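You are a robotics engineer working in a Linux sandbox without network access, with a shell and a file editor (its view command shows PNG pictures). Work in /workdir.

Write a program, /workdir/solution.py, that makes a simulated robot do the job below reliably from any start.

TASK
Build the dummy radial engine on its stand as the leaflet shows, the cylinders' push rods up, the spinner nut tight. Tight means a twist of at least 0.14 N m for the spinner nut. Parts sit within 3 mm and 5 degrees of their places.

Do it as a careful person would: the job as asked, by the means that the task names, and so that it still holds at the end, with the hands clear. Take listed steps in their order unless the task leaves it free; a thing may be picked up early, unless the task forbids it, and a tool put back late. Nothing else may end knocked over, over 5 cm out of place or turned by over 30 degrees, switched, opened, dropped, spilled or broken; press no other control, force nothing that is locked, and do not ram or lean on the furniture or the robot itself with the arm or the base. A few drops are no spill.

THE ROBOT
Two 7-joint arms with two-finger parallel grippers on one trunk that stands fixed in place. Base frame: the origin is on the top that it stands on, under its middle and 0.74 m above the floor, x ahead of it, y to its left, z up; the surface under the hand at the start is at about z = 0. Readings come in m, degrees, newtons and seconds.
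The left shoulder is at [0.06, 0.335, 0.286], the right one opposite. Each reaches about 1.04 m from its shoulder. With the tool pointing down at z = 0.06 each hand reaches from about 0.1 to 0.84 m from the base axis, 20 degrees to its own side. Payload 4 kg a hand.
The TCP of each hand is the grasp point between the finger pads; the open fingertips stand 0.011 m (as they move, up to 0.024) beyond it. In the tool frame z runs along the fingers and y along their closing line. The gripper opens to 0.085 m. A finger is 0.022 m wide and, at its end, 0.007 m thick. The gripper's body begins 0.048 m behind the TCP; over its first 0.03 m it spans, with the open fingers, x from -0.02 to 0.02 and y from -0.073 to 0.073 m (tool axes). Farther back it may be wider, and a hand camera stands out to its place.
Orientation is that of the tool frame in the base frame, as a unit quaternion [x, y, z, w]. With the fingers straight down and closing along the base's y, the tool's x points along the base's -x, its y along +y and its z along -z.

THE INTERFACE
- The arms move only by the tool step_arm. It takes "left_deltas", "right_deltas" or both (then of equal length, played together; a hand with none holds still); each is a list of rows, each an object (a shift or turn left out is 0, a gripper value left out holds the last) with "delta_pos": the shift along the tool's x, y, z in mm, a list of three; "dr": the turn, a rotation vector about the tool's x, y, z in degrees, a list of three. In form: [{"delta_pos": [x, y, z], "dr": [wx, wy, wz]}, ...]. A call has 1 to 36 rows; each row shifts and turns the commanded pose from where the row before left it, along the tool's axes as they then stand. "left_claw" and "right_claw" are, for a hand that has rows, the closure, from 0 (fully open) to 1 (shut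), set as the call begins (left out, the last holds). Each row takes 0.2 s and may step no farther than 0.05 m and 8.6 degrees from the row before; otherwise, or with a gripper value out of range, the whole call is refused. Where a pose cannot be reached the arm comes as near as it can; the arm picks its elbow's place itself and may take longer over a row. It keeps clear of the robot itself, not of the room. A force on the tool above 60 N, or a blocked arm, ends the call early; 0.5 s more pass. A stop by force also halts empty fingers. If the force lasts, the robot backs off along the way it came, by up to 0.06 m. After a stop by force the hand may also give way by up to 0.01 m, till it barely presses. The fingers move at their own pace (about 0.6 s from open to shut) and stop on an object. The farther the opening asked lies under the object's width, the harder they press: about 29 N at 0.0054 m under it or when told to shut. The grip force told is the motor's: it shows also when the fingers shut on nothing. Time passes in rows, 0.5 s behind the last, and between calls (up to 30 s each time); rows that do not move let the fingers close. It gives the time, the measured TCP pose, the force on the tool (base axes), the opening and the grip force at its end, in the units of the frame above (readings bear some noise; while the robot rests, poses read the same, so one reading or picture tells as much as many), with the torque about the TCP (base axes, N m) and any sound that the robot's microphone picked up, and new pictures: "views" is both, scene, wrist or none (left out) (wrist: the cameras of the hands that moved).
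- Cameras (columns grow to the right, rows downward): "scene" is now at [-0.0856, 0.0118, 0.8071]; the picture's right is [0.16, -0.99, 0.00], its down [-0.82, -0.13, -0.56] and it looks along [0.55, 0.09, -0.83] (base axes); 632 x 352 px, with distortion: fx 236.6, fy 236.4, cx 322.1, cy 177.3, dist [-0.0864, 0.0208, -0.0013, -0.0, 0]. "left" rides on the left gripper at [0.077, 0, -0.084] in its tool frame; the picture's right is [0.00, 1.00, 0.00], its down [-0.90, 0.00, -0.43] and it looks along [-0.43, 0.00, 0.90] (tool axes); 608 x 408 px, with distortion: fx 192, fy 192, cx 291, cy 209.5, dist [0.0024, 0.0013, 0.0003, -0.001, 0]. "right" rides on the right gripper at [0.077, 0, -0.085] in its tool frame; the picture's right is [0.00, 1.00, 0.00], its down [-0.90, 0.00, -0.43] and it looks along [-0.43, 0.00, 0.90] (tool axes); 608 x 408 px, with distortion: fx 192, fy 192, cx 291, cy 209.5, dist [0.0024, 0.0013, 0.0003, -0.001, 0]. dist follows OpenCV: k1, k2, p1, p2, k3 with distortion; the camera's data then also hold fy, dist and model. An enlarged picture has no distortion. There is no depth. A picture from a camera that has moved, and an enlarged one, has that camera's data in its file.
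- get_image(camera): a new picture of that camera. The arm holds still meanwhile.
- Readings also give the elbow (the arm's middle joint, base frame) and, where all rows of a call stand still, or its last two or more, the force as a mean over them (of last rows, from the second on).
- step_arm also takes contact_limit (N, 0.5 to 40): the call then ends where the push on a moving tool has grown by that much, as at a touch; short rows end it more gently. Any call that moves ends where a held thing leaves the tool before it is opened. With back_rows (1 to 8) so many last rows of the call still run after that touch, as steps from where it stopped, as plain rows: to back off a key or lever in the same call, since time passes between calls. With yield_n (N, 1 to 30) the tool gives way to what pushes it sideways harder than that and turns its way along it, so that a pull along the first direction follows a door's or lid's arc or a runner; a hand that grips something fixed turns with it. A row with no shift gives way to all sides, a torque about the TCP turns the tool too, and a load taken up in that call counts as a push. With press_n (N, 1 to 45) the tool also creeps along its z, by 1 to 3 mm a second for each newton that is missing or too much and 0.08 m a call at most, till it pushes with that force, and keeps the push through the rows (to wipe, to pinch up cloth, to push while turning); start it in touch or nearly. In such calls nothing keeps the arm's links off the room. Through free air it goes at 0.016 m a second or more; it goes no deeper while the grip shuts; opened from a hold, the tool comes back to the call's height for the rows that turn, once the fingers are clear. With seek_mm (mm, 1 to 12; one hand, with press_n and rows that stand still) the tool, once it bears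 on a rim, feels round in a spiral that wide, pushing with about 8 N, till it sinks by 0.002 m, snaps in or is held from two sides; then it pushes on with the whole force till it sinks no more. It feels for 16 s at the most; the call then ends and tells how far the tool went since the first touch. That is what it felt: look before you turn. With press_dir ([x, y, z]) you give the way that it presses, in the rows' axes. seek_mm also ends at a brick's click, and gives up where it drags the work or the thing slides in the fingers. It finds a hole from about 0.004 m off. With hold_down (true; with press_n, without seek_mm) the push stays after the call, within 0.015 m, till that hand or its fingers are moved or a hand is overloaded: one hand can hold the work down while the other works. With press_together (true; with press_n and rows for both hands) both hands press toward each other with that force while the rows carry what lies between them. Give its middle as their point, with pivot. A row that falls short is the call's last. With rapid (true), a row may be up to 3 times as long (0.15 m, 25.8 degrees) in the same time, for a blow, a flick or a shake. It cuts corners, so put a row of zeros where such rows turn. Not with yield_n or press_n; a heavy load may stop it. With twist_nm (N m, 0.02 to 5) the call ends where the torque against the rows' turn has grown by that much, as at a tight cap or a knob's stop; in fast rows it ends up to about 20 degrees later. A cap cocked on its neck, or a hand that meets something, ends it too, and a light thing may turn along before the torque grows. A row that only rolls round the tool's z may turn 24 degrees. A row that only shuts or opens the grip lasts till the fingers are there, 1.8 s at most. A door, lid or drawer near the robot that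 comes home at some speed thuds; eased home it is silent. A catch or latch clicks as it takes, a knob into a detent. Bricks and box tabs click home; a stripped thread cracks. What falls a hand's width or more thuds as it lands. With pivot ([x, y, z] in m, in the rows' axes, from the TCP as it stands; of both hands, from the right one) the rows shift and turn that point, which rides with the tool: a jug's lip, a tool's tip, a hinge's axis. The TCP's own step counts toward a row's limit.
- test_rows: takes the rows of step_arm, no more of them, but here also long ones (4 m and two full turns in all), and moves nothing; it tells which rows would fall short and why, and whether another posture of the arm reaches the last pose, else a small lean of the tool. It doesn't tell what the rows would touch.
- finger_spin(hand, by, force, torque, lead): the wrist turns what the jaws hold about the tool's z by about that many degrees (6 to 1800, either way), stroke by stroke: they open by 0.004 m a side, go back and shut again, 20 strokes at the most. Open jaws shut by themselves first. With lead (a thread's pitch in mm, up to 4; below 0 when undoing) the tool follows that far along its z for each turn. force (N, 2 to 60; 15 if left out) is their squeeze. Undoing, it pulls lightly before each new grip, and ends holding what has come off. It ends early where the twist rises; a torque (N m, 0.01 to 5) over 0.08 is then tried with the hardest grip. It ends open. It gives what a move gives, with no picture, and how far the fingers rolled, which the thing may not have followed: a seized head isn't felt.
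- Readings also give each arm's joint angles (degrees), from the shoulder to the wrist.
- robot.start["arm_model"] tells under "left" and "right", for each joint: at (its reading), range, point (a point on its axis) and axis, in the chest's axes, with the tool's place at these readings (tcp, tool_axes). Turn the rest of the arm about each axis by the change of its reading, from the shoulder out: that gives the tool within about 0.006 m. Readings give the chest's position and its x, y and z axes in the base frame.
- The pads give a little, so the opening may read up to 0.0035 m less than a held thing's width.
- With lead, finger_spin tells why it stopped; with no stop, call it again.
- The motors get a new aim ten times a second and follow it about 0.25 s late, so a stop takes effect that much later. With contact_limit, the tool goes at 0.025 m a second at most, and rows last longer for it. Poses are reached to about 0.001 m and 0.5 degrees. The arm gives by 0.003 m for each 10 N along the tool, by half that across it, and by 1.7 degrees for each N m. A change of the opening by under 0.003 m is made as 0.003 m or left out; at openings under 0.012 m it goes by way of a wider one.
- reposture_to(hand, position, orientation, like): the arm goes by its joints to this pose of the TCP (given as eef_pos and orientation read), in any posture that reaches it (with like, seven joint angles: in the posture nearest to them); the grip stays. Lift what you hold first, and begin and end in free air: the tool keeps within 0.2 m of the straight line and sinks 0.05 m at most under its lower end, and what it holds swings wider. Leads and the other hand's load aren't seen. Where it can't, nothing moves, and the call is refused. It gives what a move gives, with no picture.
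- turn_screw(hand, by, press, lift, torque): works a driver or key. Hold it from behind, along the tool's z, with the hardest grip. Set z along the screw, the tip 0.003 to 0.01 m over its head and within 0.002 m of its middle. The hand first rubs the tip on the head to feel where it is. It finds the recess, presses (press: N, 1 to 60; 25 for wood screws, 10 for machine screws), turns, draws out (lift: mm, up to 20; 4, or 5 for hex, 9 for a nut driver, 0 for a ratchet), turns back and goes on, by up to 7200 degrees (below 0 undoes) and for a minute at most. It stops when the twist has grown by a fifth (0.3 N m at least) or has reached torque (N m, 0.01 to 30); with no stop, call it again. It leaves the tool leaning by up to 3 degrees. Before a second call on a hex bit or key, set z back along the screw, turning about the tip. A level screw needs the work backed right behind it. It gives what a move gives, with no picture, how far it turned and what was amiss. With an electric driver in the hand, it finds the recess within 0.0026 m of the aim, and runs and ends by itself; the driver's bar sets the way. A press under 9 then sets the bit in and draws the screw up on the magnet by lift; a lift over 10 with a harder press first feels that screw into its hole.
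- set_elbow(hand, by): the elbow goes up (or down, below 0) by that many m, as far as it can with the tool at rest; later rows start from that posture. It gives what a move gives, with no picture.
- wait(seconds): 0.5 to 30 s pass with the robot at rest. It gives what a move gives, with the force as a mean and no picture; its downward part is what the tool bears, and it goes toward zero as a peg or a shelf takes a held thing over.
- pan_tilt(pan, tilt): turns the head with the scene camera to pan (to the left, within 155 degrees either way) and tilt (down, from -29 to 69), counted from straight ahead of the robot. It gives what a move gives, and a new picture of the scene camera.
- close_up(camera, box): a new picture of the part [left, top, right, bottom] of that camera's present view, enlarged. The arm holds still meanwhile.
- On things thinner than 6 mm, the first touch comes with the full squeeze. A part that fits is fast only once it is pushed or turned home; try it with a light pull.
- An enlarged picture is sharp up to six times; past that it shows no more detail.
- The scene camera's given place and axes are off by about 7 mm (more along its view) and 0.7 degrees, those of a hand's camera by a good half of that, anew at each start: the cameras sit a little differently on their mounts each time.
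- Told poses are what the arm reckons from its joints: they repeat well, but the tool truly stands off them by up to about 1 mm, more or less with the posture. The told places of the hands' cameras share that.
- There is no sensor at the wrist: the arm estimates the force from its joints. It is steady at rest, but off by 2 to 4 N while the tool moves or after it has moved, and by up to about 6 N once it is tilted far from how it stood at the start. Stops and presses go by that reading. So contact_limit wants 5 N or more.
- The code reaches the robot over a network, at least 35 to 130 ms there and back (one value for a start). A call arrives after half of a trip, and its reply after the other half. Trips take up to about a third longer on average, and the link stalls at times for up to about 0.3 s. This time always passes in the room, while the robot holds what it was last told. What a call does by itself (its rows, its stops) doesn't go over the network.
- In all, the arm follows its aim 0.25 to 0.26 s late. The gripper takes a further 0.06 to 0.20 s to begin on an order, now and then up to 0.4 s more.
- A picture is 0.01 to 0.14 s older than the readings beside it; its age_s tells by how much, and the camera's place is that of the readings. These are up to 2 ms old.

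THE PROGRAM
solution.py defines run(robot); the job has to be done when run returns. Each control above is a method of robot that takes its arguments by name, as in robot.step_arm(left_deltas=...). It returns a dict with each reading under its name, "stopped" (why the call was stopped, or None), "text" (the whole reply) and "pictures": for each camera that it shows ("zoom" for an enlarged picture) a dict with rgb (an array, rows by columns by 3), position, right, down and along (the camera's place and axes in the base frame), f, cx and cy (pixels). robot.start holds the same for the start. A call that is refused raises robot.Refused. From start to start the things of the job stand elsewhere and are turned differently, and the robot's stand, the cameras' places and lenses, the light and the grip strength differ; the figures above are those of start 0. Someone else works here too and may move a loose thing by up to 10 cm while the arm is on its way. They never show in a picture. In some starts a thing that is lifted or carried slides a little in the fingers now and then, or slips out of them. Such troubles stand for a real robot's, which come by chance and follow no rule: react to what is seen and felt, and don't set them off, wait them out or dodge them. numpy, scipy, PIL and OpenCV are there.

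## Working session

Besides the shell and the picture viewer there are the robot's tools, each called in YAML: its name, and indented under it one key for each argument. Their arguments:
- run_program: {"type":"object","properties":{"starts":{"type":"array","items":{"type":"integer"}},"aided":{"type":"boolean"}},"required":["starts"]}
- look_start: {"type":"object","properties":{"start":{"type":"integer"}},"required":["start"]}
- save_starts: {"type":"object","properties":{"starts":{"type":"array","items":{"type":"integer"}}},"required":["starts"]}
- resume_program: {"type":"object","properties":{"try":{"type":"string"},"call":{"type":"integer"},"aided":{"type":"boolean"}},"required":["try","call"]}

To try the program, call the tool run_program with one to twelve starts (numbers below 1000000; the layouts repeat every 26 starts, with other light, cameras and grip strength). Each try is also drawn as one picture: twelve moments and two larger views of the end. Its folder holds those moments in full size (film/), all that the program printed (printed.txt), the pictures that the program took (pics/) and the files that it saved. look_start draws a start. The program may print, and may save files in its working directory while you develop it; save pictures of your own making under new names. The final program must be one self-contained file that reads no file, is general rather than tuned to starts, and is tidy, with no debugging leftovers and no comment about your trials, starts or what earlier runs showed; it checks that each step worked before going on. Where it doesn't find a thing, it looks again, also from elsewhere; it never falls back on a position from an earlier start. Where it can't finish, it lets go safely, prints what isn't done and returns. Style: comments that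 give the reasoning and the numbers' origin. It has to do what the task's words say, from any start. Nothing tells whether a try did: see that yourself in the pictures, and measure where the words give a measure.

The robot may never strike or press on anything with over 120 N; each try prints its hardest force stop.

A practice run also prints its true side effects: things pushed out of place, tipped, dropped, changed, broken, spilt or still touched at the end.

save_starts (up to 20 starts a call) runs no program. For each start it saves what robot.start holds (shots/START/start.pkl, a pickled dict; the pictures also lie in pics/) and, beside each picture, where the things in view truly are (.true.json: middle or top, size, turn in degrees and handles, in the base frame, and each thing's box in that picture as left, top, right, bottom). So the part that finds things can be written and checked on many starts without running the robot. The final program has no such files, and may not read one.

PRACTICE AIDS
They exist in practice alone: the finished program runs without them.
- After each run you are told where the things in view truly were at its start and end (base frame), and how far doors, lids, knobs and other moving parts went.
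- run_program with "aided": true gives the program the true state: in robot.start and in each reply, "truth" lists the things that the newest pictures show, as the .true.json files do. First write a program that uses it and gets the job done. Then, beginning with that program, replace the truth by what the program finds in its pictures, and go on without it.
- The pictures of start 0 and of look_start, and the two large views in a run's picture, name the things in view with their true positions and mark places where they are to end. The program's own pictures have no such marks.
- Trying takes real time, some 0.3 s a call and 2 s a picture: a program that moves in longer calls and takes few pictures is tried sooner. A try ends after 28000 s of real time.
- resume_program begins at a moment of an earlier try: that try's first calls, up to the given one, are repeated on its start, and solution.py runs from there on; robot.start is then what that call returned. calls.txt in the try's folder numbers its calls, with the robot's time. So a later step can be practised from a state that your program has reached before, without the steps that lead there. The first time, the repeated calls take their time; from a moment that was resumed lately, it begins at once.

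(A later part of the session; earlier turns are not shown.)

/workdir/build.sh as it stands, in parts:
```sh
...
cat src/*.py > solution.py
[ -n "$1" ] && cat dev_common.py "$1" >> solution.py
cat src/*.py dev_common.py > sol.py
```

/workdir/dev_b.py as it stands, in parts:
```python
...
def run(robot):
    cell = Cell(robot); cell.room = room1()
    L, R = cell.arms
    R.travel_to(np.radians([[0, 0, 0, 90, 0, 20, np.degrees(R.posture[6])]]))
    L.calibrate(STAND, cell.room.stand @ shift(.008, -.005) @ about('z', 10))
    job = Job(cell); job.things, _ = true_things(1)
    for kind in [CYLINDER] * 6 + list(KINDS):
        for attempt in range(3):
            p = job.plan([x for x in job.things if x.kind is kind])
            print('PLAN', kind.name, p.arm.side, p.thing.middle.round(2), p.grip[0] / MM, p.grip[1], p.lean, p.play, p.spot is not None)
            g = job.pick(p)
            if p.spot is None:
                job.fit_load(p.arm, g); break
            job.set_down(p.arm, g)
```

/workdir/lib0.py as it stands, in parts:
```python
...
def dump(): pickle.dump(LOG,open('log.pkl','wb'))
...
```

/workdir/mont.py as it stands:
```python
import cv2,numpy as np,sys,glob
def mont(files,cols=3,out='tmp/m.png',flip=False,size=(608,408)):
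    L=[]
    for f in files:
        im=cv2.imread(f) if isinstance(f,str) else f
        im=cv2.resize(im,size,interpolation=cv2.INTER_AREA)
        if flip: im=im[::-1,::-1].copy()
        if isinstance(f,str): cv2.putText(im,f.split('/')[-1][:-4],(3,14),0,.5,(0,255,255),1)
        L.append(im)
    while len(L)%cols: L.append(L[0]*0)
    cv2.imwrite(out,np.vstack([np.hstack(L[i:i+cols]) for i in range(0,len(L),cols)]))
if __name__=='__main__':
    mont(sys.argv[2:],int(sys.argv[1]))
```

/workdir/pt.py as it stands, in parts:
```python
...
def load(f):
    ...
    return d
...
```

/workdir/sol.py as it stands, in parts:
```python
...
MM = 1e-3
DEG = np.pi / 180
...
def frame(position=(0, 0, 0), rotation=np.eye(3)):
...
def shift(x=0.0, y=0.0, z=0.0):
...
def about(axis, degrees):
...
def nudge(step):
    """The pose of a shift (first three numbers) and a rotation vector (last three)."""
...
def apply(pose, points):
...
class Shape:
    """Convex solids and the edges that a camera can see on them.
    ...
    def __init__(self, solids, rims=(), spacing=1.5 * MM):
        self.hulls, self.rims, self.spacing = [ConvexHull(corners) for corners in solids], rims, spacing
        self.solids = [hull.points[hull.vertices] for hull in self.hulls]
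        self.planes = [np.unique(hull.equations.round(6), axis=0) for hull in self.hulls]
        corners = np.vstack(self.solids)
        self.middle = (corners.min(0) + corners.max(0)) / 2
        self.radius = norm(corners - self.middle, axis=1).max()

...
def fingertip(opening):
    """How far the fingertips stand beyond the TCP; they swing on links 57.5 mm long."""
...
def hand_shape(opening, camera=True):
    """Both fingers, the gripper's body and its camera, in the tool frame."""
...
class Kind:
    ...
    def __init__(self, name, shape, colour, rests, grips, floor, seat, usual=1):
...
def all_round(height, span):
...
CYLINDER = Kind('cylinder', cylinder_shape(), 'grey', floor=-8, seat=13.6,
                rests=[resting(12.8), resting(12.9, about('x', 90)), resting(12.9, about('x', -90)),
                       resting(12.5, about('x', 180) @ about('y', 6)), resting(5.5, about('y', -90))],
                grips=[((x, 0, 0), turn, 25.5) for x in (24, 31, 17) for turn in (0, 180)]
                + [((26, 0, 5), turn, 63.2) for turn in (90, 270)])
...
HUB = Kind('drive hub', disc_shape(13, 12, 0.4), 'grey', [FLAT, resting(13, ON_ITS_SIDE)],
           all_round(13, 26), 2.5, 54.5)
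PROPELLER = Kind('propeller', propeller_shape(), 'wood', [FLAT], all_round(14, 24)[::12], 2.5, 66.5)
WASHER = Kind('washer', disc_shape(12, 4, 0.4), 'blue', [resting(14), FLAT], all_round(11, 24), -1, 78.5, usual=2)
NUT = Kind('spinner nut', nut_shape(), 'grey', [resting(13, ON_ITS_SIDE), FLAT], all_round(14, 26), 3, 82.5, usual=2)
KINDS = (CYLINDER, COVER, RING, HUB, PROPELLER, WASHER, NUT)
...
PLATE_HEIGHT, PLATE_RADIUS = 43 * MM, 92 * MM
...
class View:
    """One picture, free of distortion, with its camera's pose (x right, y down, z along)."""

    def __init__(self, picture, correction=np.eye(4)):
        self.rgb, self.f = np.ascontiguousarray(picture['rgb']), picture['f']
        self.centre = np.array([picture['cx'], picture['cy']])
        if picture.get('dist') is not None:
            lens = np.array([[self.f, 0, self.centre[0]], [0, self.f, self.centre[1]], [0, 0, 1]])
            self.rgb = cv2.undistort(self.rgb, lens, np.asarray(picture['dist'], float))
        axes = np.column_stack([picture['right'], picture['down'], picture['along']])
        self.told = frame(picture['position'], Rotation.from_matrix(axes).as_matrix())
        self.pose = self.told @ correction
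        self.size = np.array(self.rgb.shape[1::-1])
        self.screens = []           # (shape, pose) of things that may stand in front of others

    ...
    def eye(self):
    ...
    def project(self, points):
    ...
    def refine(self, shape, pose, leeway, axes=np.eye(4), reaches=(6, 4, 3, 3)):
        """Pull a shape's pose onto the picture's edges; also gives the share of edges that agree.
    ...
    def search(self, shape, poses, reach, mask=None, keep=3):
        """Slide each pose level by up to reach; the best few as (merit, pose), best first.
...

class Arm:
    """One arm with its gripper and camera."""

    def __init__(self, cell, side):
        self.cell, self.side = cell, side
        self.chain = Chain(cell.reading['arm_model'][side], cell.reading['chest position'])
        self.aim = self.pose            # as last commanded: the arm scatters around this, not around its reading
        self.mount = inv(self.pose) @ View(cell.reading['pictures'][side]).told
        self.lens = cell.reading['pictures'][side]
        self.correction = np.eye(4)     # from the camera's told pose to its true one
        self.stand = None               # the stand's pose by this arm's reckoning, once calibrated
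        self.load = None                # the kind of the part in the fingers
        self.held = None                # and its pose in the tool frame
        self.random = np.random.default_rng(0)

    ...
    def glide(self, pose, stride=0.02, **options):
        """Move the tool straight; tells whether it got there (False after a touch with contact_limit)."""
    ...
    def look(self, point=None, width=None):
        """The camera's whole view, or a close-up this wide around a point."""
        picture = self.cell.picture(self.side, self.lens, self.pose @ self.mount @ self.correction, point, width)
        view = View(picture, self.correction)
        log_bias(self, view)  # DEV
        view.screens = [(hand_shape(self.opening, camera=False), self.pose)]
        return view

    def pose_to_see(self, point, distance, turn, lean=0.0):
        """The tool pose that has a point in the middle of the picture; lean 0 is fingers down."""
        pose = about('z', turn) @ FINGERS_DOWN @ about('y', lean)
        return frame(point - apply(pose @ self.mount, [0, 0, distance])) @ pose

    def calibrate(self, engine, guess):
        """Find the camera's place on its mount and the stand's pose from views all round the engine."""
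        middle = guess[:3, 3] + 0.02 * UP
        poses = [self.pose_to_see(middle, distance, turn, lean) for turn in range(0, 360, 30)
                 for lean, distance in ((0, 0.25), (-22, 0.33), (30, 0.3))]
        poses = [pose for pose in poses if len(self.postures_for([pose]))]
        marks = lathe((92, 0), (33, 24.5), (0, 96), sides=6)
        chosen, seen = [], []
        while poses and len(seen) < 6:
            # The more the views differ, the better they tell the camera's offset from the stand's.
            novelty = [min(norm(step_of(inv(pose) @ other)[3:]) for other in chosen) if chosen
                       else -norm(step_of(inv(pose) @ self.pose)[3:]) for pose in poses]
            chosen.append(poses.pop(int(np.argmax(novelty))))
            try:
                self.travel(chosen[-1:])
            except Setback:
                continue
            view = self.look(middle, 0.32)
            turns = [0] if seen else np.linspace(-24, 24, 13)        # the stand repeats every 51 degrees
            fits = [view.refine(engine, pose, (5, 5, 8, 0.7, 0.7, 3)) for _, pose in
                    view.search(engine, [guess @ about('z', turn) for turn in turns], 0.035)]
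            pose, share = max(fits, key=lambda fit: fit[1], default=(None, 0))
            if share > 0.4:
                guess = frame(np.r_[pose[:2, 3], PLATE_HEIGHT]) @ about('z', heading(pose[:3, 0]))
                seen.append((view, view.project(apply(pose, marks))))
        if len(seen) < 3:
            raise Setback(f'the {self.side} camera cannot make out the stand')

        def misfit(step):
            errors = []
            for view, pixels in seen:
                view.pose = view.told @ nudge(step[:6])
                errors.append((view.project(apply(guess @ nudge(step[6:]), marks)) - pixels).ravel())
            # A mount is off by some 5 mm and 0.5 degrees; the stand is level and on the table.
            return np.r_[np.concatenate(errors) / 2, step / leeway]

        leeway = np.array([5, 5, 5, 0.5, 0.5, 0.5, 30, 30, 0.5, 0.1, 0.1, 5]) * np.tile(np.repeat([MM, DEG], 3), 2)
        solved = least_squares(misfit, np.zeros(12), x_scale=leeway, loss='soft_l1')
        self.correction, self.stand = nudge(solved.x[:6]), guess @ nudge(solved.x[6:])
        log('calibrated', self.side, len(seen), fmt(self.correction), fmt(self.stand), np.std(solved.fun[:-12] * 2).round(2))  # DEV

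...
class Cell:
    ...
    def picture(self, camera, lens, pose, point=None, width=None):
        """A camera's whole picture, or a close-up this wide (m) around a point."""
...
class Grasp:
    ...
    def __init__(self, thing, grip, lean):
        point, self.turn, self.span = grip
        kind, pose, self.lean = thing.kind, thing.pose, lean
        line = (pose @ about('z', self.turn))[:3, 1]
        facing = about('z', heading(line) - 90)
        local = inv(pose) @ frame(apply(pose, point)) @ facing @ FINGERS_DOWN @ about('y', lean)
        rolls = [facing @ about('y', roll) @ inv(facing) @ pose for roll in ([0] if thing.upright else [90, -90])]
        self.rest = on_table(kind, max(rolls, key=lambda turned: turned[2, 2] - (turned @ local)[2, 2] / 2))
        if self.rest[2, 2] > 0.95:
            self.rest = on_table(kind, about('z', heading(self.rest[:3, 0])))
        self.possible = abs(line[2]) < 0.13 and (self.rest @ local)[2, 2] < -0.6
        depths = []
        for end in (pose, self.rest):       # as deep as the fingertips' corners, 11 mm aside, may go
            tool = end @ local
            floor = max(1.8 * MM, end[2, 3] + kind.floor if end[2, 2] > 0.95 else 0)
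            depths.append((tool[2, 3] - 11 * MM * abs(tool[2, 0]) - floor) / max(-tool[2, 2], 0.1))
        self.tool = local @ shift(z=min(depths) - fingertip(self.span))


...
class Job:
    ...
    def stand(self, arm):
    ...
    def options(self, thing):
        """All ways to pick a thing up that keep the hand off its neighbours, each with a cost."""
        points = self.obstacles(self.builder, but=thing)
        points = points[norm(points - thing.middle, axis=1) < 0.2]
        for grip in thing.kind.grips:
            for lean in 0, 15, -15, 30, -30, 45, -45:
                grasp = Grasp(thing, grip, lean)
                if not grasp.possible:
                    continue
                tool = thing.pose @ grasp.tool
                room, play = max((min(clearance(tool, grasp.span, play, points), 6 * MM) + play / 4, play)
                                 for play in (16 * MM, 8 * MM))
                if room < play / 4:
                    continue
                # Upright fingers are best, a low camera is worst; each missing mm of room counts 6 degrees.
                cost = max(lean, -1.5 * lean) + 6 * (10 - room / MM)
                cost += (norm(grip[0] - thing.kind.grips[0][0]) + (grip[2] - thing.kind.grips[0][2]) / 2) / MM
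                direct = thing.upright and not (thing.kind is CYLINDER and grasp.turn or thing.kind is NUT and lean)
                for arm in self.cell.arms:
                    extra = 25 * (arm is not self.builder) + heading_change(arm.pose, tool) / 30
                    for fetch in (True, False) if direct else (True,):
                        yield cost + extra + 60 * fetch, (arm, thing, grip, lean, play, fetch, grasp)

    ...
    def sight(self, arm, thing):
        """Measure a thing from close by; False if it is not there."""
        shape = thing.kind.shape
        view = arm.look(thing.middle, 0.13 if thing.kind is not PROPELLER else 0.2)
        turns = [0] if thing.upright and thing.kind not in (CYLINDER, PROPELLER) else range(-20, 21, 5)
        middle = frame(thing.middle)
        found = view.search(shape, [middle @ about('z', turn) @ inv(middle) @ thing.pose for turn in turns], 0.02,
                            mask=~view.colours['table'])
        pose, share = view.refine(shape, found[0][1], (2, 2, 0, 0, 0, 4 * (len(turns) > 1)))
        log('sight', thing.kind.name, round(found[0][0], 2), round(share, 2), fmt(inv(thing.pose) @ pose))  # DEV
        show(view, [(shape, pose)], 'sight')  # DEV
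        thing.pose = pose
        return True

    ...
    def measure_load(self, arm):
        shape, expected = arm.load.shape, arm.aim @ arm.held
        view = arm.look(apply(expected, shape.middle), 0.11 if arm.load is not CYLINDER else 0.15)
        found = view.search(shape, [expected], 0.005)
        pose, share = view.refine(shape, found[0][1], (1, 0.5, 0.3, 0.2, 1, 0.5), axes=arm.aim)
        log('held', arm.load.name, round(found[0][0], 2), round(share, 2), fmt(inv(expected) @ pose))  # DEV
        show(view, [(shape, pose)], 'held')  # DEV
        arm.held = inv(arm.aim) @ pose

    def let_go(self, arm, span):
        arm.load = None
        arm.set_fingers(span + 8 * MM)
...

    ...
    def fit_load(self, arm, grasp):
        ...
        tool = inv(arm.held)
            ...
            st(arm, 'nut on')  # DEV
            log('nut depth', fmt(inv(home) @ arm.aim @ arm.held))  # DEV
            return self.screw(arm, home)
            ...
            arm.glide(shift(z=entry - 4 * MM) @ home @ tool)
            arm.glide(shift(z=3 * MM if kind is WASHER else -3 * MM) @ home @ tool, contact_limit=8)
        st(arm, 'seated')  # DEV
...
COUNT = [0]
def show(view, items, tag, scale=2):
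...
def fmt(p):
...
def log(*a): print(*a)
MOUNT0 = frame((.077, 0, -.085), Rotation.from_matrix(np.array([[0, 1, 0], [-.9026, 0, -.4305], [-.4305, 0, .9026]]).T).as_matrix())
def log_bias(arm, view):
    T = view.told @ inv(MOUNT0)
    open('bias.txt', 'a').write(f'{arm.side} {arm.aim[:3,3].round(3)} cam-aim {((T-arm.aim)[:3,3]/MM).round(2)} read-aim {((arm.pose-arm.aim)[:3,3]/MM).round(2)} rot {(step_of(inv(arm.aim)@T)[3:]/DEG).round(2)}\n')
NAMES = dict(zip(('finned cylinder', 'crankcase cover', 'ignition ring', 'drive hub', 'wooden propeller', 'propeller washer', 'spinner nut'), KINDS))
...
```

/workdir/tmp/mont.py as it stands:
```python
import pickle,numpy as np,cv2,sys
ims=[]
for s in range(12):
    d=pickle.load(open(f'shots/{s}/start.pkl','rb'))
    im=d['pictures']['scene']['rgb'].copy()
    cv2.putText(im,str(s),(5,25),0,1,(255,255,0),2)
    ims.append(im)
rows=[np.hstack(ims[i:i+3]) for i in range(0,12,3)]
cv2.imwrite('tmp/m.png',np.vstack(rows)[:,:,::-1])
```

run_program:
  starts: [1]

```text
start 1: the program crashed; ended at 372 s after 237 calls; force stops 0; side effects: radial washer is still touched; picture: runs/011_start1/film.png
truly, at the start (base frame, m): finned cylinder middle [0.883, 0.304, 0.015], turned 37.0 degrees; finned cylinder middle [0.575, 0.292, 0.015], turned -74.0 degrees; finned cylinder middle [0.698, 0.323, 0.015], turned -54.0 degrees; finned cylinder middle [0.77, 0.402, 0.015], turned 164.0 degrees; finned cylinder middle [0.577, 0.134, 0.015], turned -45.0 degrees; finned cylinder middle [0.68, 0.118, 0.015], turned -22.0 degrees; finned cylinder middle [0.822, 0.203, 0.015], turned -54.0 degrees; crankcase cover middle [0.281, 0.233, 0.015], turned -178.0 degrees; ignition ring middle [0.306, 0.113, 0.005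], turned -147.0 degrees; drive hub middle [0.117, 0.148, 0.006], turned 49.0 degrees; wooden propeller middle [0.373, 0.386, 0.006], turned 16.0 degrees; propeller washer middle [0.183, 0.305, 0.016], turned 171.0 degrees; spinner nut middle [0.614, 0.405, 0.013], turned -148.0 degrees; leaflet middle [0.474, -0.072, 0.133], turned -173.0 degrees
truly, at the end (base frame, m): finned cylinder middle [0.424, 0.26, 0.059], turned 116.0 degrees; finned cylinder middle [0.404, 0.171, 0.059], turned -142.0 degrees; finned cylinder middle [0.496, 0.17, 0.059], turned -39.0 degrees; finned cylinder middle [0.393, 0.22, 0.059], turned 167.0 degrees; finned cylinder middle [0.45, 0.149, 0.059], turned -90.0 degrees; finned cylinder middle [0.506, 0.22, 0.059], turned 13.0 degrees; finned cylinder middle [0.475, 0.26, 0.059], turned 64.0 degrees; crankcase cover middle [0.45, 0.207, 0.083], turned 180.0 degrees; ignition ring middle [0.45, 0.207, 0.087], turned -150.0 degrees; wooden propeller middle [0.45, 0.207, 0.116], turned 1.0 degrees; propeller washer middle [0.177, 0.303, 0.017], turned 179.0 degrees; spinner nut middle [0.614, 0.405, 0.013], turned -148.0 degrees; washer peg middle [0.178, 0.303, 0.011], turned 169.0 degrees
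 0.12 -0.  ] [ 0. -0. -0.]]
shut t=301 z=23.4 off=[[-0.23 -0.08  0.44] [ 0.21  0.15 -0.03]] F=[-1.7 -0.3  1. ] w=46.0 stop=None
held ignition ring 0.62 0.95 [[-0.66  0.83  0.14] [0.38 0.02 0.  ]]
seated t=312 z=105.6 off=[[ 0. -0.  0.] [-0. -0. -0.]] F=[0.4 0.4 2.3] w=46.0 stop=stopped in row 4 (left hand): the force on the tool changed by as much as was asked; the commanded pose now lies on the row's line, as far along as the tool got
depth [[-0.26 -0.05  0.83] [-0.14 -0.03  0.06]]
fitted 0.87 [[-0.22  0.2   0.65] [ 0.25 -0.02 -0.04]]
PLAN drive hub left [0.12 0.15 0.01] [ 0.  0. 13.] 75 15 0.016 False
sight drive hub 1.57 0.82 [[ 0.33 -0.54  0.  ] [-0. -0. -0.]]
shut t=328 z=28.4 off=[[0.36 0.58 0.26] [ 0.17  0.02 -0.  ]] F=[-1.6 -1.6  0.3] w=25.0 stop=None
held drive hub 0.52 0.83 [[0.5  0.68 0.06] [-0.01 -0.01  0.01]]
seated t=337 z=126.5 off=[[0. 0. 0.] [ 0.  0. -0.]] F=[-1. -1.  1.] w=24.2 stop=stopped in row 3 (left hand): the force on the tool changed by as much as was asked; the commanded pose now lies on the row's line, as far along as the tool got
depth [[-0.01  0.55  0.95] [0.28 0.01 0.23]]
fitted 0.75 [[-0.29 -0.12  0.16] [-0.02 -0.01  0.  ]]
PLAN propeller left [0.37 0.39 0.01] [ 0.  0. 14.] 180 0 0.016 False
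sight propeller 1.6 0.8 [[ 0.49 -0.69 -0.  ] [-0.   -0.   -0.44]]
shut t=351 z=26.5 off=[[0.19 0.29 0.15] [-0.14  0.21  0.05]] F=[-0.3 -0.5 -0.3] w=24.2 stop=None
held propeller 0.55 0.77 [[1.1  0.05 0.04] [-0.01 -0.37 -0.4 ]]
seated t=359 z=149.7 off=[[0. 0. 0.] [ 0. -0. -0.]] F=[-0.7  0.7  1.8] w=24.2 stop=stopped in row 2 (left hand): the force on the tool changed by as much as was asked; the commanded pose now lies on the row's line, as far along as the tool got
depth [[ 0.34  0.09 14.01] [-0.13 -0.12  0.12]]
fitted 0.71 [[0.07 0.1  0.27] [ 0.14 -0.16  0.57]]
PLAN washer left [0.18 0.3  0.02] [ 0.  0. 11.] 15 30 0.016 False
sight washer 0.82 0.77 [[-1.23  0.49 -0.  ] [ 0. -0.  0.]]
shut t=372 z=42.0 off=[[0.12 0.57 0.32] [-0.08  0.07  0.04]] F=[-1.1 -2.4 -0.3] w=0.0 stop=None
Traceback (most recent call last):
  File "solution.py", line 1209, in run
    g = job.pick(p)
  File "solution.py", line 1087, in pick
    raise Setback(f'the fingers missed the {thing.kind.name}')
<run_path>.Setback: the fingers missed the washer
```

```bash
cd /workdir; cut -c1-130 runs/011_start1/printed.txt | grep -v "^shut\|^seated" | head -52; awk 'NR%3==0' runs/011_start1/bias.txt; python3 -c "
from mont import mont; import glob
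f=sorted(glob.glob('runs/011_start1/v*.jpg'))[-13:]
mont(f[1:],4,size=(456,306))"
```

```text
calibrated left 6 [[-3.2  -3.51  1.97] [-0.36 -0.08 -0.01]] [[450.89 206.61  42.57] [  0.02  -0.02 -90.06]] 0.25
PLAN cylinder left [0.7  0.32 0.02] [24.  0.  0.] 0 0 0.016 False
sight cylinder 1.47 0.71 [[ 0.67  0.47 -0.  ] [-0.   -0.    0.22]]
held cylinder 0.6 0.78 [[-0.78  0.11 -0.12] [ 0.02 -0.15  0.16]]
depth [[-0.54  0.25  0.55] [ 0.04  0.12 -0.  ]]
fitted 0.75 [[ 0.21 -0.36  0.24] [-0.22 -0.26  0.13]]
PLAN cylinder left [0.58 0.13 0.02] [24.  0.  0.] 0 0 0.016 False
sight cylinder 1.46 0.77 [[ 0.8   0.05 -0.  ] [ 0.   -0.   -0.37]]
held cylinder 0.61 0.8 [[-0.58  1.13 -0.17] [-0.01 -0.3   0.21]]
depth [[ 0.07 -0.05  0.4 ] [ 0.05 -0.06 -0.06]]
fitted 0.77 [[-0.32 -0.77  0.27] [-0.56 -0.15  0.37]]
PLAN cylinder left [0.68 0.12 0.02] [24.  0.  0.] 0 0 0.016 False
sight cylinder 1.45 0.79 [[ 1.91 -0.33 -0.  ] [ 0.   -0.   -0.74]]
held cylinder 0.6 0.83 [[-0.11 -0.87 -0.19] [-0.   -0.47 -0.14]]
depth [[ 0. -0. -3.] [0. 0. 0.]]
fitted 0.83 [[-0.53  0.23  0.34] [ 0.18 -0.14 -0.47]]
PLAN cylinder left [0.77 0.4  0.02] [24.  0.  0.] 0 0 0.016 False
sight cylinder 1.45 0.83 [[-0.21 -0.18 -0.  ] [-0.   -0.    0.49]]
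held cylinder 0.6 0.8 [[ 0.46 -0.15 -0.03] [-0.01 -0.21 -0.  ]]
depth [[ 0.66 -0.34  0.55] [-0.04 -0.01 -0.06]]
fitted 0.81 [[-0.18  0.42  0.37] [ 0.39 -0.12 -0.15]]
PLAN cylinder left [0.57 0.29 0.02] [24.  0.  0.] 0 0 0.016 False
sight cylinder 1.47 0.75 [[ 0.93  0.62 -0.  ] [-0.   -0.    0.08]]
held cylinder 0.58 0.82 [[-1.34  0.58 -0.22] [ 0.01 -0.56  0.35]]
depth [[-0.12 -0.37  0.67] [ 0.04 -0.1  -0.1 ]]
fitted 0.84 [[-0.15 -0.41  0.1 ] [-0.19 -0.12  0.28]]
PLAN cylinder left [0.82 0.2  0.02] [24.  0.  0.] 0 15 0.016 False
sight cylinder 1.37 0.83 [[1.09 0.03 0.  ] [ 0.    0.   -0.03]]
held cylinder 0.55 0.7 [[-1.02 -1.28 -0.4 ] [ 0.01 -0.57 -0.04]]
depth [[0.1  0.16 0.91] [ 0.01 -0.07 -0.06]]
fitted 0.72 [[-0.12  0.68 -0.25] [ 0.45  0.04 -0.32]]
PLAN cylinder left [0.88 0.3  0.02] [24.  0.  0.] 0 30 0.016 True
sight cylinder 1.42 0.75 [[ 0.6  -0.69 -0.  ] [ 0.   -0.   -0.32]]
held cylinder 0.51 0.79 [[-0.64 -0.63  0.24] [ 0.32  0.19 -0.57]]
set down t=234 z=30.8 off=[[ 1.78  0.28 -2.16] [-0.09  0.02  0.09]] F=[-0.3  1.1  3.5] w=26.1 stop=None
PLAN cylinder left [0.66 0.3  0.02] [24.  0.  0.] 0 0 0.016 False
sight cylinder 1.46 0.75 [[ 0.4  -1.16 -0.  ] [-0.   -0.   -0.25]]
held cylinder 0.61 0.66 [[-3.56 -0.46  0.28] [ 0.01  0.39 -0.15]]
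depth [[-1.71  0.91  0.45] [ 0.02 -0.03 -0.08]]
fitted 0.75 [[0.22 0.7  0.22] [ 0.33 -0.02  0.13]]
PLAN cover left [0.28 0.23 0.02] [ 0.  0. 30.] 300 15 0.016 False
sight cover 1.5 0.87 [[-0.93  0.12  0.  ] [0. 0. 0.]]
held cover 0.44 0.88 [[-0.47 -0.55  0.1 ] [-0.25  0.02  0.14]]
depth [[ 0. -0. -3.] [0. 0. 0.]]
fitted 0.82 [[ 0.01 -0.02  0.88] [ 0.04  0.08 -0.01]]
PLAN ignition ring left [0.31 0.11 0.  ] [ 0.  0. 16.] 270 0 0.016 False
sight ignition ring 1.37 0.95 [[-0.45  0.12 -0.  ] [ 0. -0. -0.]]
held ignition ring 0.62 0.95 [[-0.66  0.83  0.14] [0.38 0.02 0.  ]]
depth [[-0.26 -0.05  0.83] [-0.14 -0.03  0.06]]
fitted 0.87 [[-0.22  0.2   0.65] [ 0.25 -0.02 -0.04]]
PLAN drive hub left [0.12 0.15 0.01] [ 0.  0. 13.] 75 15 0.016 False
sight drive hub 1.57 0.82 [[ 0.33 -0.54  0.  ] [-0. -0. -0.]]
left [0.447 0.152 0.251] cam-aim [ 0.82 -0.19 -1.65] read-aim [-0.02 -0.04 -0.56] rot [-0.13 -0.29  0.11]
left [0.515 0.076 0.236] cam-aim [ 0.6   0.64 -1.06] read-aim [-0.13  0.65  0.01] rot [-0.11  0.22 -0.1 ]
left [0.496 0.171 0.143] cam-aim [ 0.81 -0.48 -0.43] read-aim [ 0.08 -0.27  0.8 ] rot [-0.02  0.2  -0.01]
left [0.449 0.149 0.143] cam-aim [ 0.86  0.02 -0.91] read-aim [0.2 0.5 0.1] rot [ 0.15  0.03 -0.01]
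left [0.507 0.22  0.139] cam-aim [ 0.08 -0.92 -0.75] read-aim [-0.74 -0.32  0.46] rot [-0.11  0.38  0.26]
left [0.395 0.22  0.143] cam-aim [ 1.4  -0.69 -1.38] read-aim [ 0.28 -0.33 -0.5 ] rot [ 0.11 -0.08  0.12]
left [0.404 0.171 0.143] cam-aim [ 1.49 -1.1  -1.05] read-aim [ 0.78 -0.78  0.5 ] rot [ 0.21 -0.08  0.01]
left [0.465 0.239 0.143] cam-aim [ 0.78 -0.06 -1.72] read-aim [ 0.55  0.19 -0.37] rot [-0.11 -0.03  0.03]
left [0.658 0.299 0.109] cam-aim [ 0.34 -0.38 -1.68] read-aim [-0.26 -0.28 -0.17] rot [-0.05  0.01  0.14]
left [0.294 0.213 0.12 ] cam-aim [ 0.49  0.02 -0.85] read-aim [-0.19  0.16  0.15] rot [ 0.18 -0.26 -0.01]
left [0.306 0.113 0.104] cam-aim [ 1.13 -0.34 -0.76] read-aim [0.2  0.4  0.36] rot [0.2  0.02 0.04]
left [0.131 0.127 0.106] cam-aim [ 0.66 -0.3  -1.3 ] read-aim [-0.21  0.32 -0.34] rot [ 0.13 -0.18  0.04]
left [0.373 0.386 0.107] cam-aim [ 0.94  0.2  -0.66] read-aim [0.1  0.6  0.45] rot [0.08 0.01 0.01]
left [0.233 0.31  0.112] cam-aim [ 0.05 -0.52 -1.28] read-aim [-0.67 -0.02 -0.1 ] rot [-0.04 -0.08  0.15]
```

View /workdir/tmp/m.png

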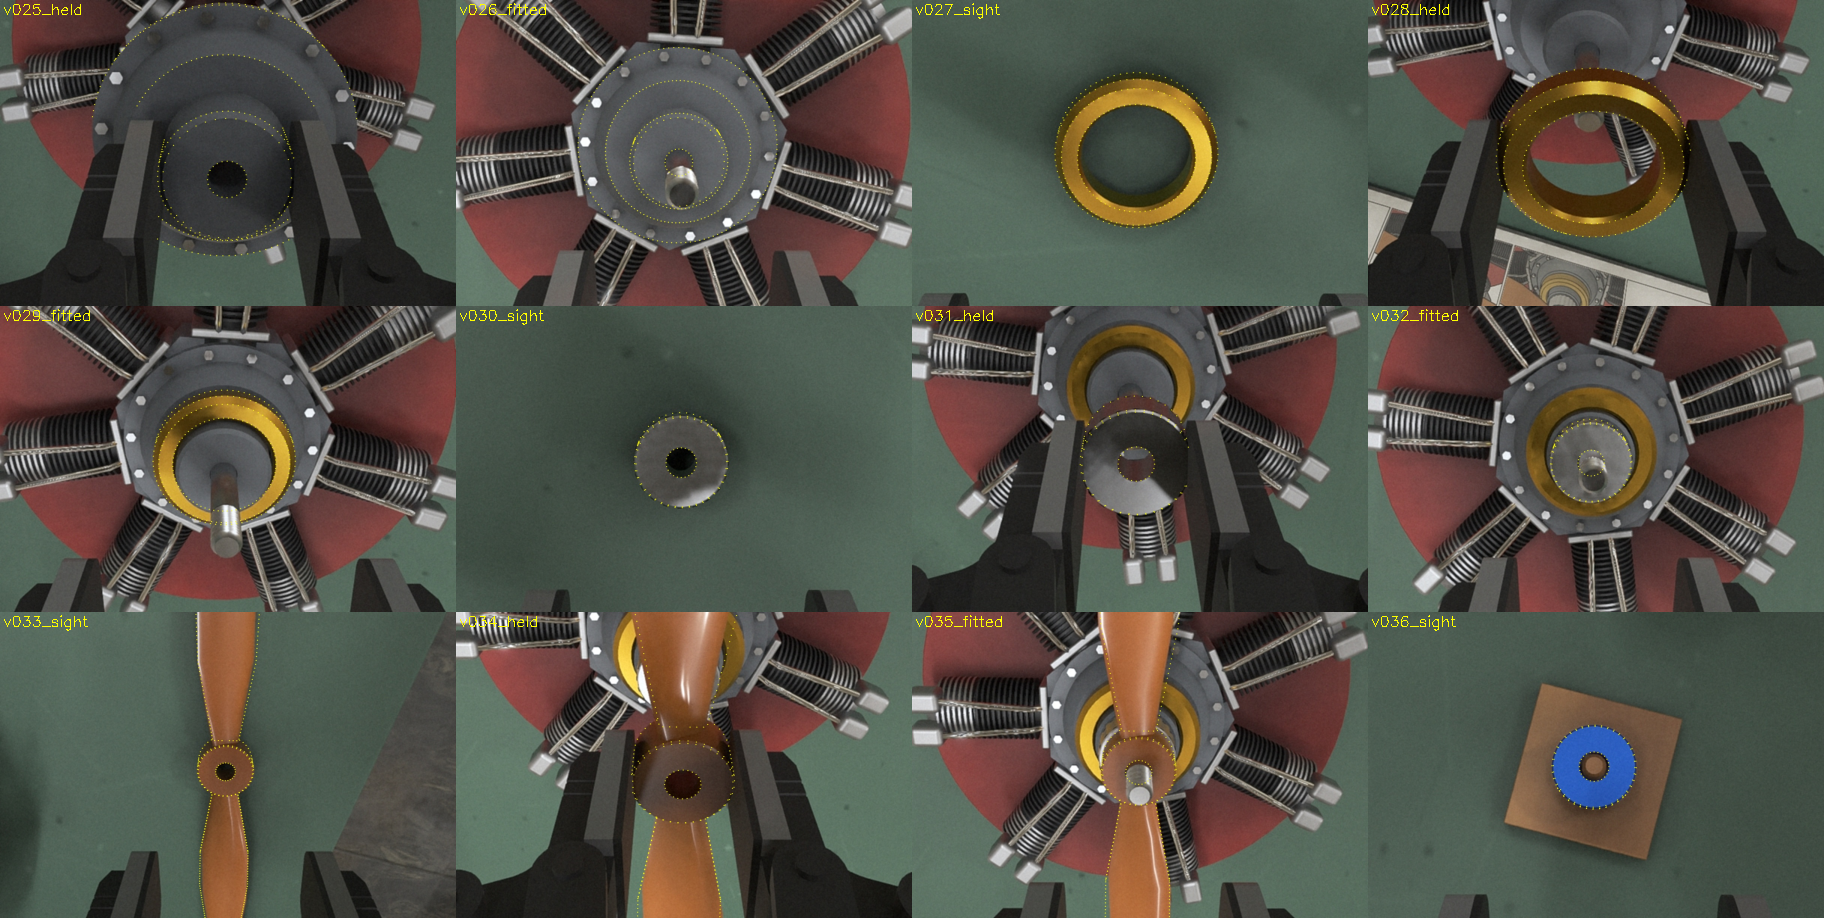

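```bash
cd /workdir; python3 - <<'EOF'
s=open('src/b_shapes.py').read()
s=s.replace("all_round(13, 26), 2.5, 54.5)","all_round(15, 26), 2, 54.5)")
s=s.replace("all_round(14, 24)[::12], 2.5, 66.5)","all_round(16, 24)[::12], 2, 66.5)")
s=s.replace("all_round(11, 24), -1, 78.5","all_round(11, 24), -3.5, 78.5")
s=s.replace("        self.middle = (corners.min(0) + corners.max(0)) / 2\n","        self.middle, self.top = (corners.min(0) + corners.max(0)) / 2, corners[:, 2].max()\n")
open('src/b_shapes.py','w').write(s)

s=open('src/g_plan.py').read()
old=s[s.index("        self.possible = abs"):s.index("@cache")]
new='''        depth = np.inf
        for end in [pose] if thing.upright else [pose, self.rest]:
            # The fingertips' corners, 11 mm aside, stay 1.8 mm over the table, or less for the thin washer.
            tool, floor = end @ local, min(1.8 * MM, kind.shape.top / 6)
            if end[2, 2] > 0.95:
                floor = max(floor, end[2, 3] + kind.floor)
            depth = min(depth, (tool[2, 3] - 11 * MM * abs(tool[2, 0]) - floor) / max(-tool[2, 2], 0.1))
        self.tool = local @ shift(z=depth - fingertip(self.span))
        covered = not thing.upright or point[2] - depth / np.cos(lean * DEG) < kind.shape.top - 2.5 * MM
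        self.possible = covered and abs(line[2]) < 0.13 and (self.rest @ local)[2, 2] < -0.6


'''
s=s.replace(old,new)
open('src/g_plan.py','w').write(s)

s=open('src/c_view.py').read()
s=s.replace("def __init__(self, picture, correction=np.eye(4)):","def __init__(self, picture, offset=np.zeros(3), correction=np.eye(4)):")
s=s.replace("self.pose = self.told @ correction","self.pose = frame(offset) @ self.told @ correction")
open('src/c_view.py','w').write(s)

s=open('src/d_arm.py').read()
s=s.replace("""        self.mount = inv(self.pose) @ View(cell.reading['pictures'][side]).told
        self.lens = cell.reading['pictures'][side]
        self.correction = np.eye(4)     # from the camera's told pose to its true one
""","""        self.lens = cell.reading['pictures'][side]
        self.offset = np.zeros(3)       # from the pictures' reckoning of places to that of the readings
        self.correction = np.eye(4)     # from the camera's told pose to its true one
""")
s=s.replace('''

class Arm:''','''
# The camera's pose in the tool frame: 77 mm out, 85 mm back, and leaning 25.5 degrees toward the fingers.
MOUNT = shift(0.077, 0, -0.085) @ about('y', -25.5) @ about('z', 90)


class Arm:''')
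old=s[s.index("        picture = self.cell.picture(self.side"):s.index("    def pose_to_see")]
new='''        picture = self.cell.picture(self.side, self.lens, self.pose @ MOUNT @ self.correction, point, width)
        view = View(picture, self.offset, self.correction)
        view.tool = frame(self.offset) @ view.told @ inv(MOUNT)     # steadier than the tool's own reading
        view.screens = [(hand_shape(self.opening, camera=False), view.tool)]
        log_bias(self, view)  # DEV
        return view

'''
s=s.replace(old,new)
s=s.replace("apply(pose @ self.mount,","apply(pose @ MOUNT,")
s=s.replace("seen.append((view, view.project(apply(pose, marks))))","seen.append((view, view.project(apply(pose, marks))))\n                offsets.append((self.pose - view.told @ inv(MOUNT))[:3, 3])")
s=s.replace("chosen, seen = [], []","chosen, seen, offsets = [], [], []")
s=s.replace("""cannot make out the stand')
""","""cannot make out the stand')
        self.offset = np.mean(offsets, axis=0)
""")
s=s.replace("view.pose = view.told @ nudge(step[:6])","view.pose = frame(self.offset) @ view.told @ nudge(step[:6])")
s=s.replace("30, 30, 0.5, 0.1, 0.1, 5]","30, 30, 1, 0.1, 0.1, 5]")
s=s.replace("fmt(self.correction), fmt(self.stand)","(self.offset / MM).round(2), fmt(self.correction), fmt(self.stand)")
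open('src/d_arm.py','w').write(s)

s=open('src/h_job.py').read()
old=s[s.index("        shape, expected = arm.load.shape"):s.index("    def let_go")]
new='''        shape = arm.load.shape
        view = arm.look(apply(arm.aim @ arm.held, shape.middle), 0.11 if arm.load is not CYLINDER else 0.15)
        expected = view.tool @ arm.held
        found = view.search(shape, [expected], 0.005)
        pose, share = view.refine(shape, found[0][1], (1, 0.5, 0.3, 0.2, 1, 0.5), axes=arm.aim)
        log('held', arm.load.name, round(found[0][0], 2), round(share, 2), fmt(inv(expected) @ pose))  # DEV
        show(view, [(shape, pose)], 'held')  # DEV
        keep('held', arm.load.name, view, expected)  # DEV
        arm.held = inv(view.tool) @ pose

'''
s=s.replace(old,new)
s=s.replace("""        show(view, [(shape, pose)], 'sight')  # DEV
""","""        show(view, [(shape, pose)], 'sight')  # DEV
        keep('sight', thing.kind.name, view, thing.pose)  # DEV
""")
s=s.replace("""        pose, share = view.refine(shape, found[0][1], (2, 2, 0,""","""        pose, share = view.refine(shape, shift(z=arm.stand[2, 3] - PLATE_HEIGHT) @ found[0][1], (2, 2, 0,""")
s=s.replace("""        thing.pose = pose
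        return True""","""        thing.pose = shift(z=PLATE_HEIGHT - arm.stand[2, 3]) @ pose
        return True""")
s=s.replace("""        tool = thing.pose @ grasp.tool
        arm.glide(tool @ shift(z=-0.035))""","""        tool = shift(z=arm.stand[2, 3] - PLATE_HEIGHT) @ thing.pose @ grasp.tool
        arm.glide(tool @ shift(z=-0.035))""")
s=s.replace("shift(z=3 * MM if kind is WASHER else -3 * MM)","shift(z=5 * MM if kind is WASHER else -4 * MM)")
s=s.replace("fmt(inv(home) @ arm.aim @ arm.held)","fmt(inv(home) @ arm.pose @ arm.held)")
open('src/h_job.py','w').write(s)
s=open('dev_common.py').read()
s=s.replace("    T = view.told @ inv(MOUNT0)\n","    T = view.tool\n")
s+='''
def keep(tag, name, view, pose, **more):
    COUNT[0] += 1
    pickle.dump(dict(tag=tag, name=name, png=cv2.imencode('.png', view.rgb)[1], f=view.f, centre=view.centre, pose=view.pose, tool=getattr(view, 'tool', None),
                     screens=[(s.solids, p) for s, p in view.screens], guess=pose, **more), open(f'k{COUNT[0]:03d}_{tag}.pkl', 'wb'))
def kept(path):
    d = pickle.load(open(path, 'rb')); P = d['pose']
    v = View(dict(rgb=cv2.imdecode(d['png'], 1), f=d['f'], cx=d['centre'][0], cy=d['centre'][1], position=P[:3, 3], right=P[:3, 0], down=P[:3, 1], along=P[:3, 2]))
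    v.tool, v.screens = d['tool'], [(Shape(s), p) for s, p in d['screens']]
    d['kind'] = {k.name: k for k in KINDS}.get(d['name'])
    return v, d
'''
open('dev_common.py','w').write(s)
EOF
sed -i 's/for kind in \[CYLINDER\] \* 6 + list(KINDS):/for kind in KINDS[1:]:/' dev_b.py; ./build.sh dev_b.py; python3 -c "
from sol import *
print(fmt(inv(MOUNT0)@MOUNT))"
```

```text
[[0. 0. 0.] [-0. -0. -0.]]
```

run_program:
  starts: [1]

```text
start 1: the program ran to its end; ended at 252 s after 134 calls; force stops 0; side effects: none; picture: runs/012_start1/film.png
truly, at the start (base frame, m): finned cylinder middle [0.883, 0.304, 0.015], turned 37.0 degrees; finned cylinder middle [0.575, 0.292, 0.015], turned -74.0 degrees; finned cylinder middle [0.698, 0.323, 0.015], turned -54.0 degrees; finned cylinder middle [0.77, 0.402, 0.015], turned 164.0 degrees; finned cylinder middle [0.577, 0.134, 0.015], turned -45.0 degrees; finned cylinder middle [0.68, 0.118, 0.015], turned -22.0 degrees; finned cylinder middle [0.822, 0.203, 0.015], turned -54.0 degrees; crankcase cover middle [0.281, 0.233, 0.015], turned -178.0 degrees; ignition ring middle [0.306, 0.113, 0.005], turned -147.0 degrees; drive hub middle [0.117, 0.148, 0.006], turned 49.0 degrees; wooden propeller middle [0.373, 0.386, 0.006], turned 16.0 degrees; propeller washer middle [0.183, 0.305, 0.016], turned 171.0 degrees; spinner nut middle [0.614, 0.405, 0.013], turned -148.0 degrees; leaflet middle [0.474, -0.072, 0.133], turned -173.0 degrees
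truly, at the end (base frame, m): finned cylinder middle [0.883, 0.304, 0.015], turned 37.0 degrees; finned cylinder middle [0.575, 0.292, 0.015], turned -74.0 degrees; finned cylinder middle [0.698, 0.323, 0.015], turned -54.0 degrees; finned cylinder middle [0.77, 0.402, 0.015], turned 164.0 degrees; finned cylinder middle [0.577, 0.134, 0.015], turned -45.0 degrees; finned cylinder middle [0.68, 0.118, 0.015], turned -22.0 degrees; finned cylinder middle [0.822, 0.203, 0.015], turned -54.0 degrees; crankcase cover middle [0.45, 0.207, 0.083], turned 180.0 degrees; ignition ring middle [0.45, 0.208, 0.087], turned -150.0 degrees; drive hub middle [0.45, 0.207, 0.104], turned 52.0 degrees; wooden propeller middle [0.45, 0.207, 0.116], turned 1.0 degrees; propeller washer middle [0.45, 0.207, 0.124], turned 171.0 degrees; spinner nut middle [0.418, 0.126, 0.057], turned -103.0 degrees; leaflet middle [0.474, -0.072, 0.133], turned -173.0 degrees; washer peg middle [0.181, 0.304, 0.011], turned 171.0 degrees
32 -2.28  0.  ] [ 0.   -0.05  0.  ]]
nut on t=221 z=166.1 off=[[0. 0. 0.] [-0.  0.  0.]] F=[ 0.8 -0.5  1.8] w=26.1 stop=stopped in row 1 (left hand): the force on the tool changed by as much as was asked; the commanded pose now lies on the row's line, as far along as the tool got
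nut depth [[ 0.55  0.36 13.04] [-0.18 -0.1  -0.27]]
t: 245.7
left_eef_pos: [0.4513, 0.2033, 0.1633]
left_orientation: [0.864, -0.504, -0.002, -0.001]
left_ft_force: [-0.4, 0.2, 0.2]
left_mean force: [-0.37, 0.24, 0.21]
left_ft_torque: [0.12, -0.06, 0.1]
left_gripper_width: 0.0
left_gripper_force: 29.2
left_joint angles: [-20.1, 36.7, -58.4, 104.2, 36.0, 60.3, 8.1]
left_elbow: [0.289, 0.423, 0.6269]
right_eef_pos: [0.6652, -0.3288, 0.6003]
right_orientation: [0.313, 0.
spun t=246 z=163.3 off=[[0.38 0.25 2.8 ] [  0.21   0.02 120.26]] F=[-0.4  0.2  0.2] w=0.0 stop=the grip shut on nothing
t: 247.9
left_eef_pos: [0.4513, 0.2034, 0.1633]
left_orientation: [0.864, -0.504, -0.002, -0.001]
left_ft_force: [-0.3, 0.3, 0.2]
left_mean force: [-0.34, 0.24, 0.19]
left_ft_torque: [0.11, -0.05, 0.1]
left_gripper_width: 0.0
left_gripper_force: 28.9
left_joint angles: [-20.1, 36.7, -58.4, 104.2, 36.0, 60.3, 8.1]
left_elbow: [0.289, 0.423, 0.6269]
right_eef_pos: [0.6652, -0.3288, 0.6003]
right_orientation: [0.313, 0.
spun t=248 z=163.3 off=[[-0.09 -0.05  0.  ] [-0. -0. -0.]] F=[-0.3  0.3  0.2] w=0.0 stop=the jaws are shut, and hold nothing
t: 250.1
left_eef_pos: [0.4513, 0.2034, 0.1633]
left_orientation: [0.864, -0.504, -0.002, -0.001]
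left_ft_force: [-0.5, 0.1, 0.3]
left_mean force: [-0.35, 0.23, 0.2]
left_ft_torque: [0.13, -0.07, 0.1]
left_gripper_width: 0.0
left_gripper_force: 29.2
left_joint angles: [-20.1, 36.7, -58.4, 104.2, 36.0, 60.3, 8.1]
left_elbow: [0.289, 0.423, 0.6269]
right_eef_pos: [0.6652, -0.3287, 0.6003]
right_orientation: [0.313, 0.7
spun t=250 z=163.3 off=[[ 0.  0. -0.] [-0. -0. -0.]] F=[-0.5  0.1  0.3] w=0.0 stop=the jaws are shut, and hold nothing
t: 252.3
left_eef_pos: [0.4513, 0.2034, 0.1633]
left_orientation: [0.864, -0.504, -0.002, -0.001]
left_ft_force: [-0.4, 0.3, 0.4]
left_mean force: [-0.37, 0.24, 0.2]
left_ft_torque: [0.11, -0.06, 0.1]
left_gripper_width: 0.0
left_gripper_force: 29.1
left_joint angles: [-20.1, 36.7, -58.4, 104.2, 36.0, 60.3, 8.1]
left_elbow: [0.289, 0.423, 0.6269]
right_eef_pos: [0.6652, -0.3287, 0.6003]
right_orientation: [0.313, 0.7
spun t=252 z=163.3 off=[[ 0.  0. -0.] [-0. -0. -0.]] F=[-0.4  0.3  0.4] w=0.0 stop=the jaws are shut, and hold nothing
```

```bash
cd /workdir; cut -c1-430 runs/012_start1/printed.txt | grep -v "^shut\|^seated" | head -32 | cut -c1-150; python3 -c "
from mont import mont; import glob
f=sorted(glob.glob('runs/012_start1/v*.jpg'))[-12:]
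mont(f,4,size=(456,306))"
```

```text
calibrated left 6 [-0.79  0.31  1.09] [[-3.26 -3.68  2.21] [-0.41 -0.08 -0.09]] [[450.02 206.93  43.53] [  0.01  -0.02 -89.99]] 0.26
PLAN cover left [0.28 0.23 0.02] [ 0.  0. 30.] 60 15 0.016 False
sight cover 1.57 0.94 [[-0.16  0.04  0.53] [ 0.  0. -0.]]
held cover 0.49 0.83 [[0.17 0.02 0.34] [-0.13  0.04  0.04]]
depth [[0.12 0.53 0.64] [0.03 0.1  0.21]]
fitted 0.92 [[0.   0.52 0.72] [-0.02  0.02  0.01]]
PLAN ignition ring left [0.31 0.11 0.  ] [ 0.  0. 16.] 30 0 0.016 False
sight ignition ring 1.34 0.98 [[ 0.07 -0.61  0.53] [-0.  0.  0.]]
held ignition ring 0.69 0.95 [[ 0.18 -0.04  0.15] [-0.16  0.31 -0.  ]]
depth [[-0.37 -0.07  0.69] [-0.18 -0.05  0.09]]
fitted 0.91 [[-0.34  0.06  0.43] [-0.1   0.2   0.03]]
PLAN drive hub left [0.12 0.15 0.01] [ 0.  0. 15.] 105 15 0.016 False
sight drive hub 1.66 0.86 [[0.14 0.07 0.53] [-0. -0.  0.]]
held drive hub 0.56 0.94 [[ 0.54 -1.53  0.03] [-0.16 -0.03 -0.01]]
depth [[0.02 0.01 0.34] [-0.24 -0.18 -0.1 ]]
fitted 0.86 [[ 0.15 -0.15 -0.1 ] [-0.09 -0.04  0.01]]
PLAN propeller left [0.37 0.39 0.01] [ 0.  0. 16.] 180 0 0.016 False
sight propeller 1.58 0.79 [[ 0.1  -0.2   0.53] [-0.   -0.   -0.34]]
held propeller 0.56 0.72 [[0.2  0.07 0.02] [-0.01 -0.16 -0.6 ]]
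depth [[-0.1  -0.36  0.43] [-0.01 -0.14 -0.27]]
fitted 0.65 [[-0.   -0.33  0.08] [ 0.12 -0.25  0.04]]
PLAN washer left [0.18 0.3  0.02] [ 0.  0. 11.] 15 30 0.016 False
sight washer 0.82 0.93 [[-0.43  0.11  0.53] [ 0. -0.  0.]]
held washer 0.74 0.9 [[ 1.29  0.25 -0.03] [-0.01  0.05  0.  ]]
depth [[-0.3   0.23  4.71] [-0.14  0.08  0.06]]
fitted 0.82 [[0.55 0.32 0.08] [0.01 0.01 0.  ]]
PLAN spinner nut left [0.61 0.4  0.01] [ 0.  0. 14.] 180 45 0.016 True
sight spinner nut 1.16 0.49 [[-0.53 -5.08  0.89] [-15.02  -0.    -0.  ]]
held spinner nut 0.5 0.6 [[0.21 0.   0.13] [ 0.06 -0.06 -0.05]]
set down t=203 z=28.3 off=[[0. 0. 0.] [0. 0. 0.]] F=[-0.9 -0.3  2.7] w=26.1 stop=stopped in row 1 (left hand): the force on the tool changed by as muc
PLAN spinner nut left [0.39 0.36 0.02] [ 0.  0. 14.] 180 0 0.016 False
sight spinner nut 0.8 0.83 [[ 0.69 -0.04  0.53] [ 0.  0. -0.]]
```

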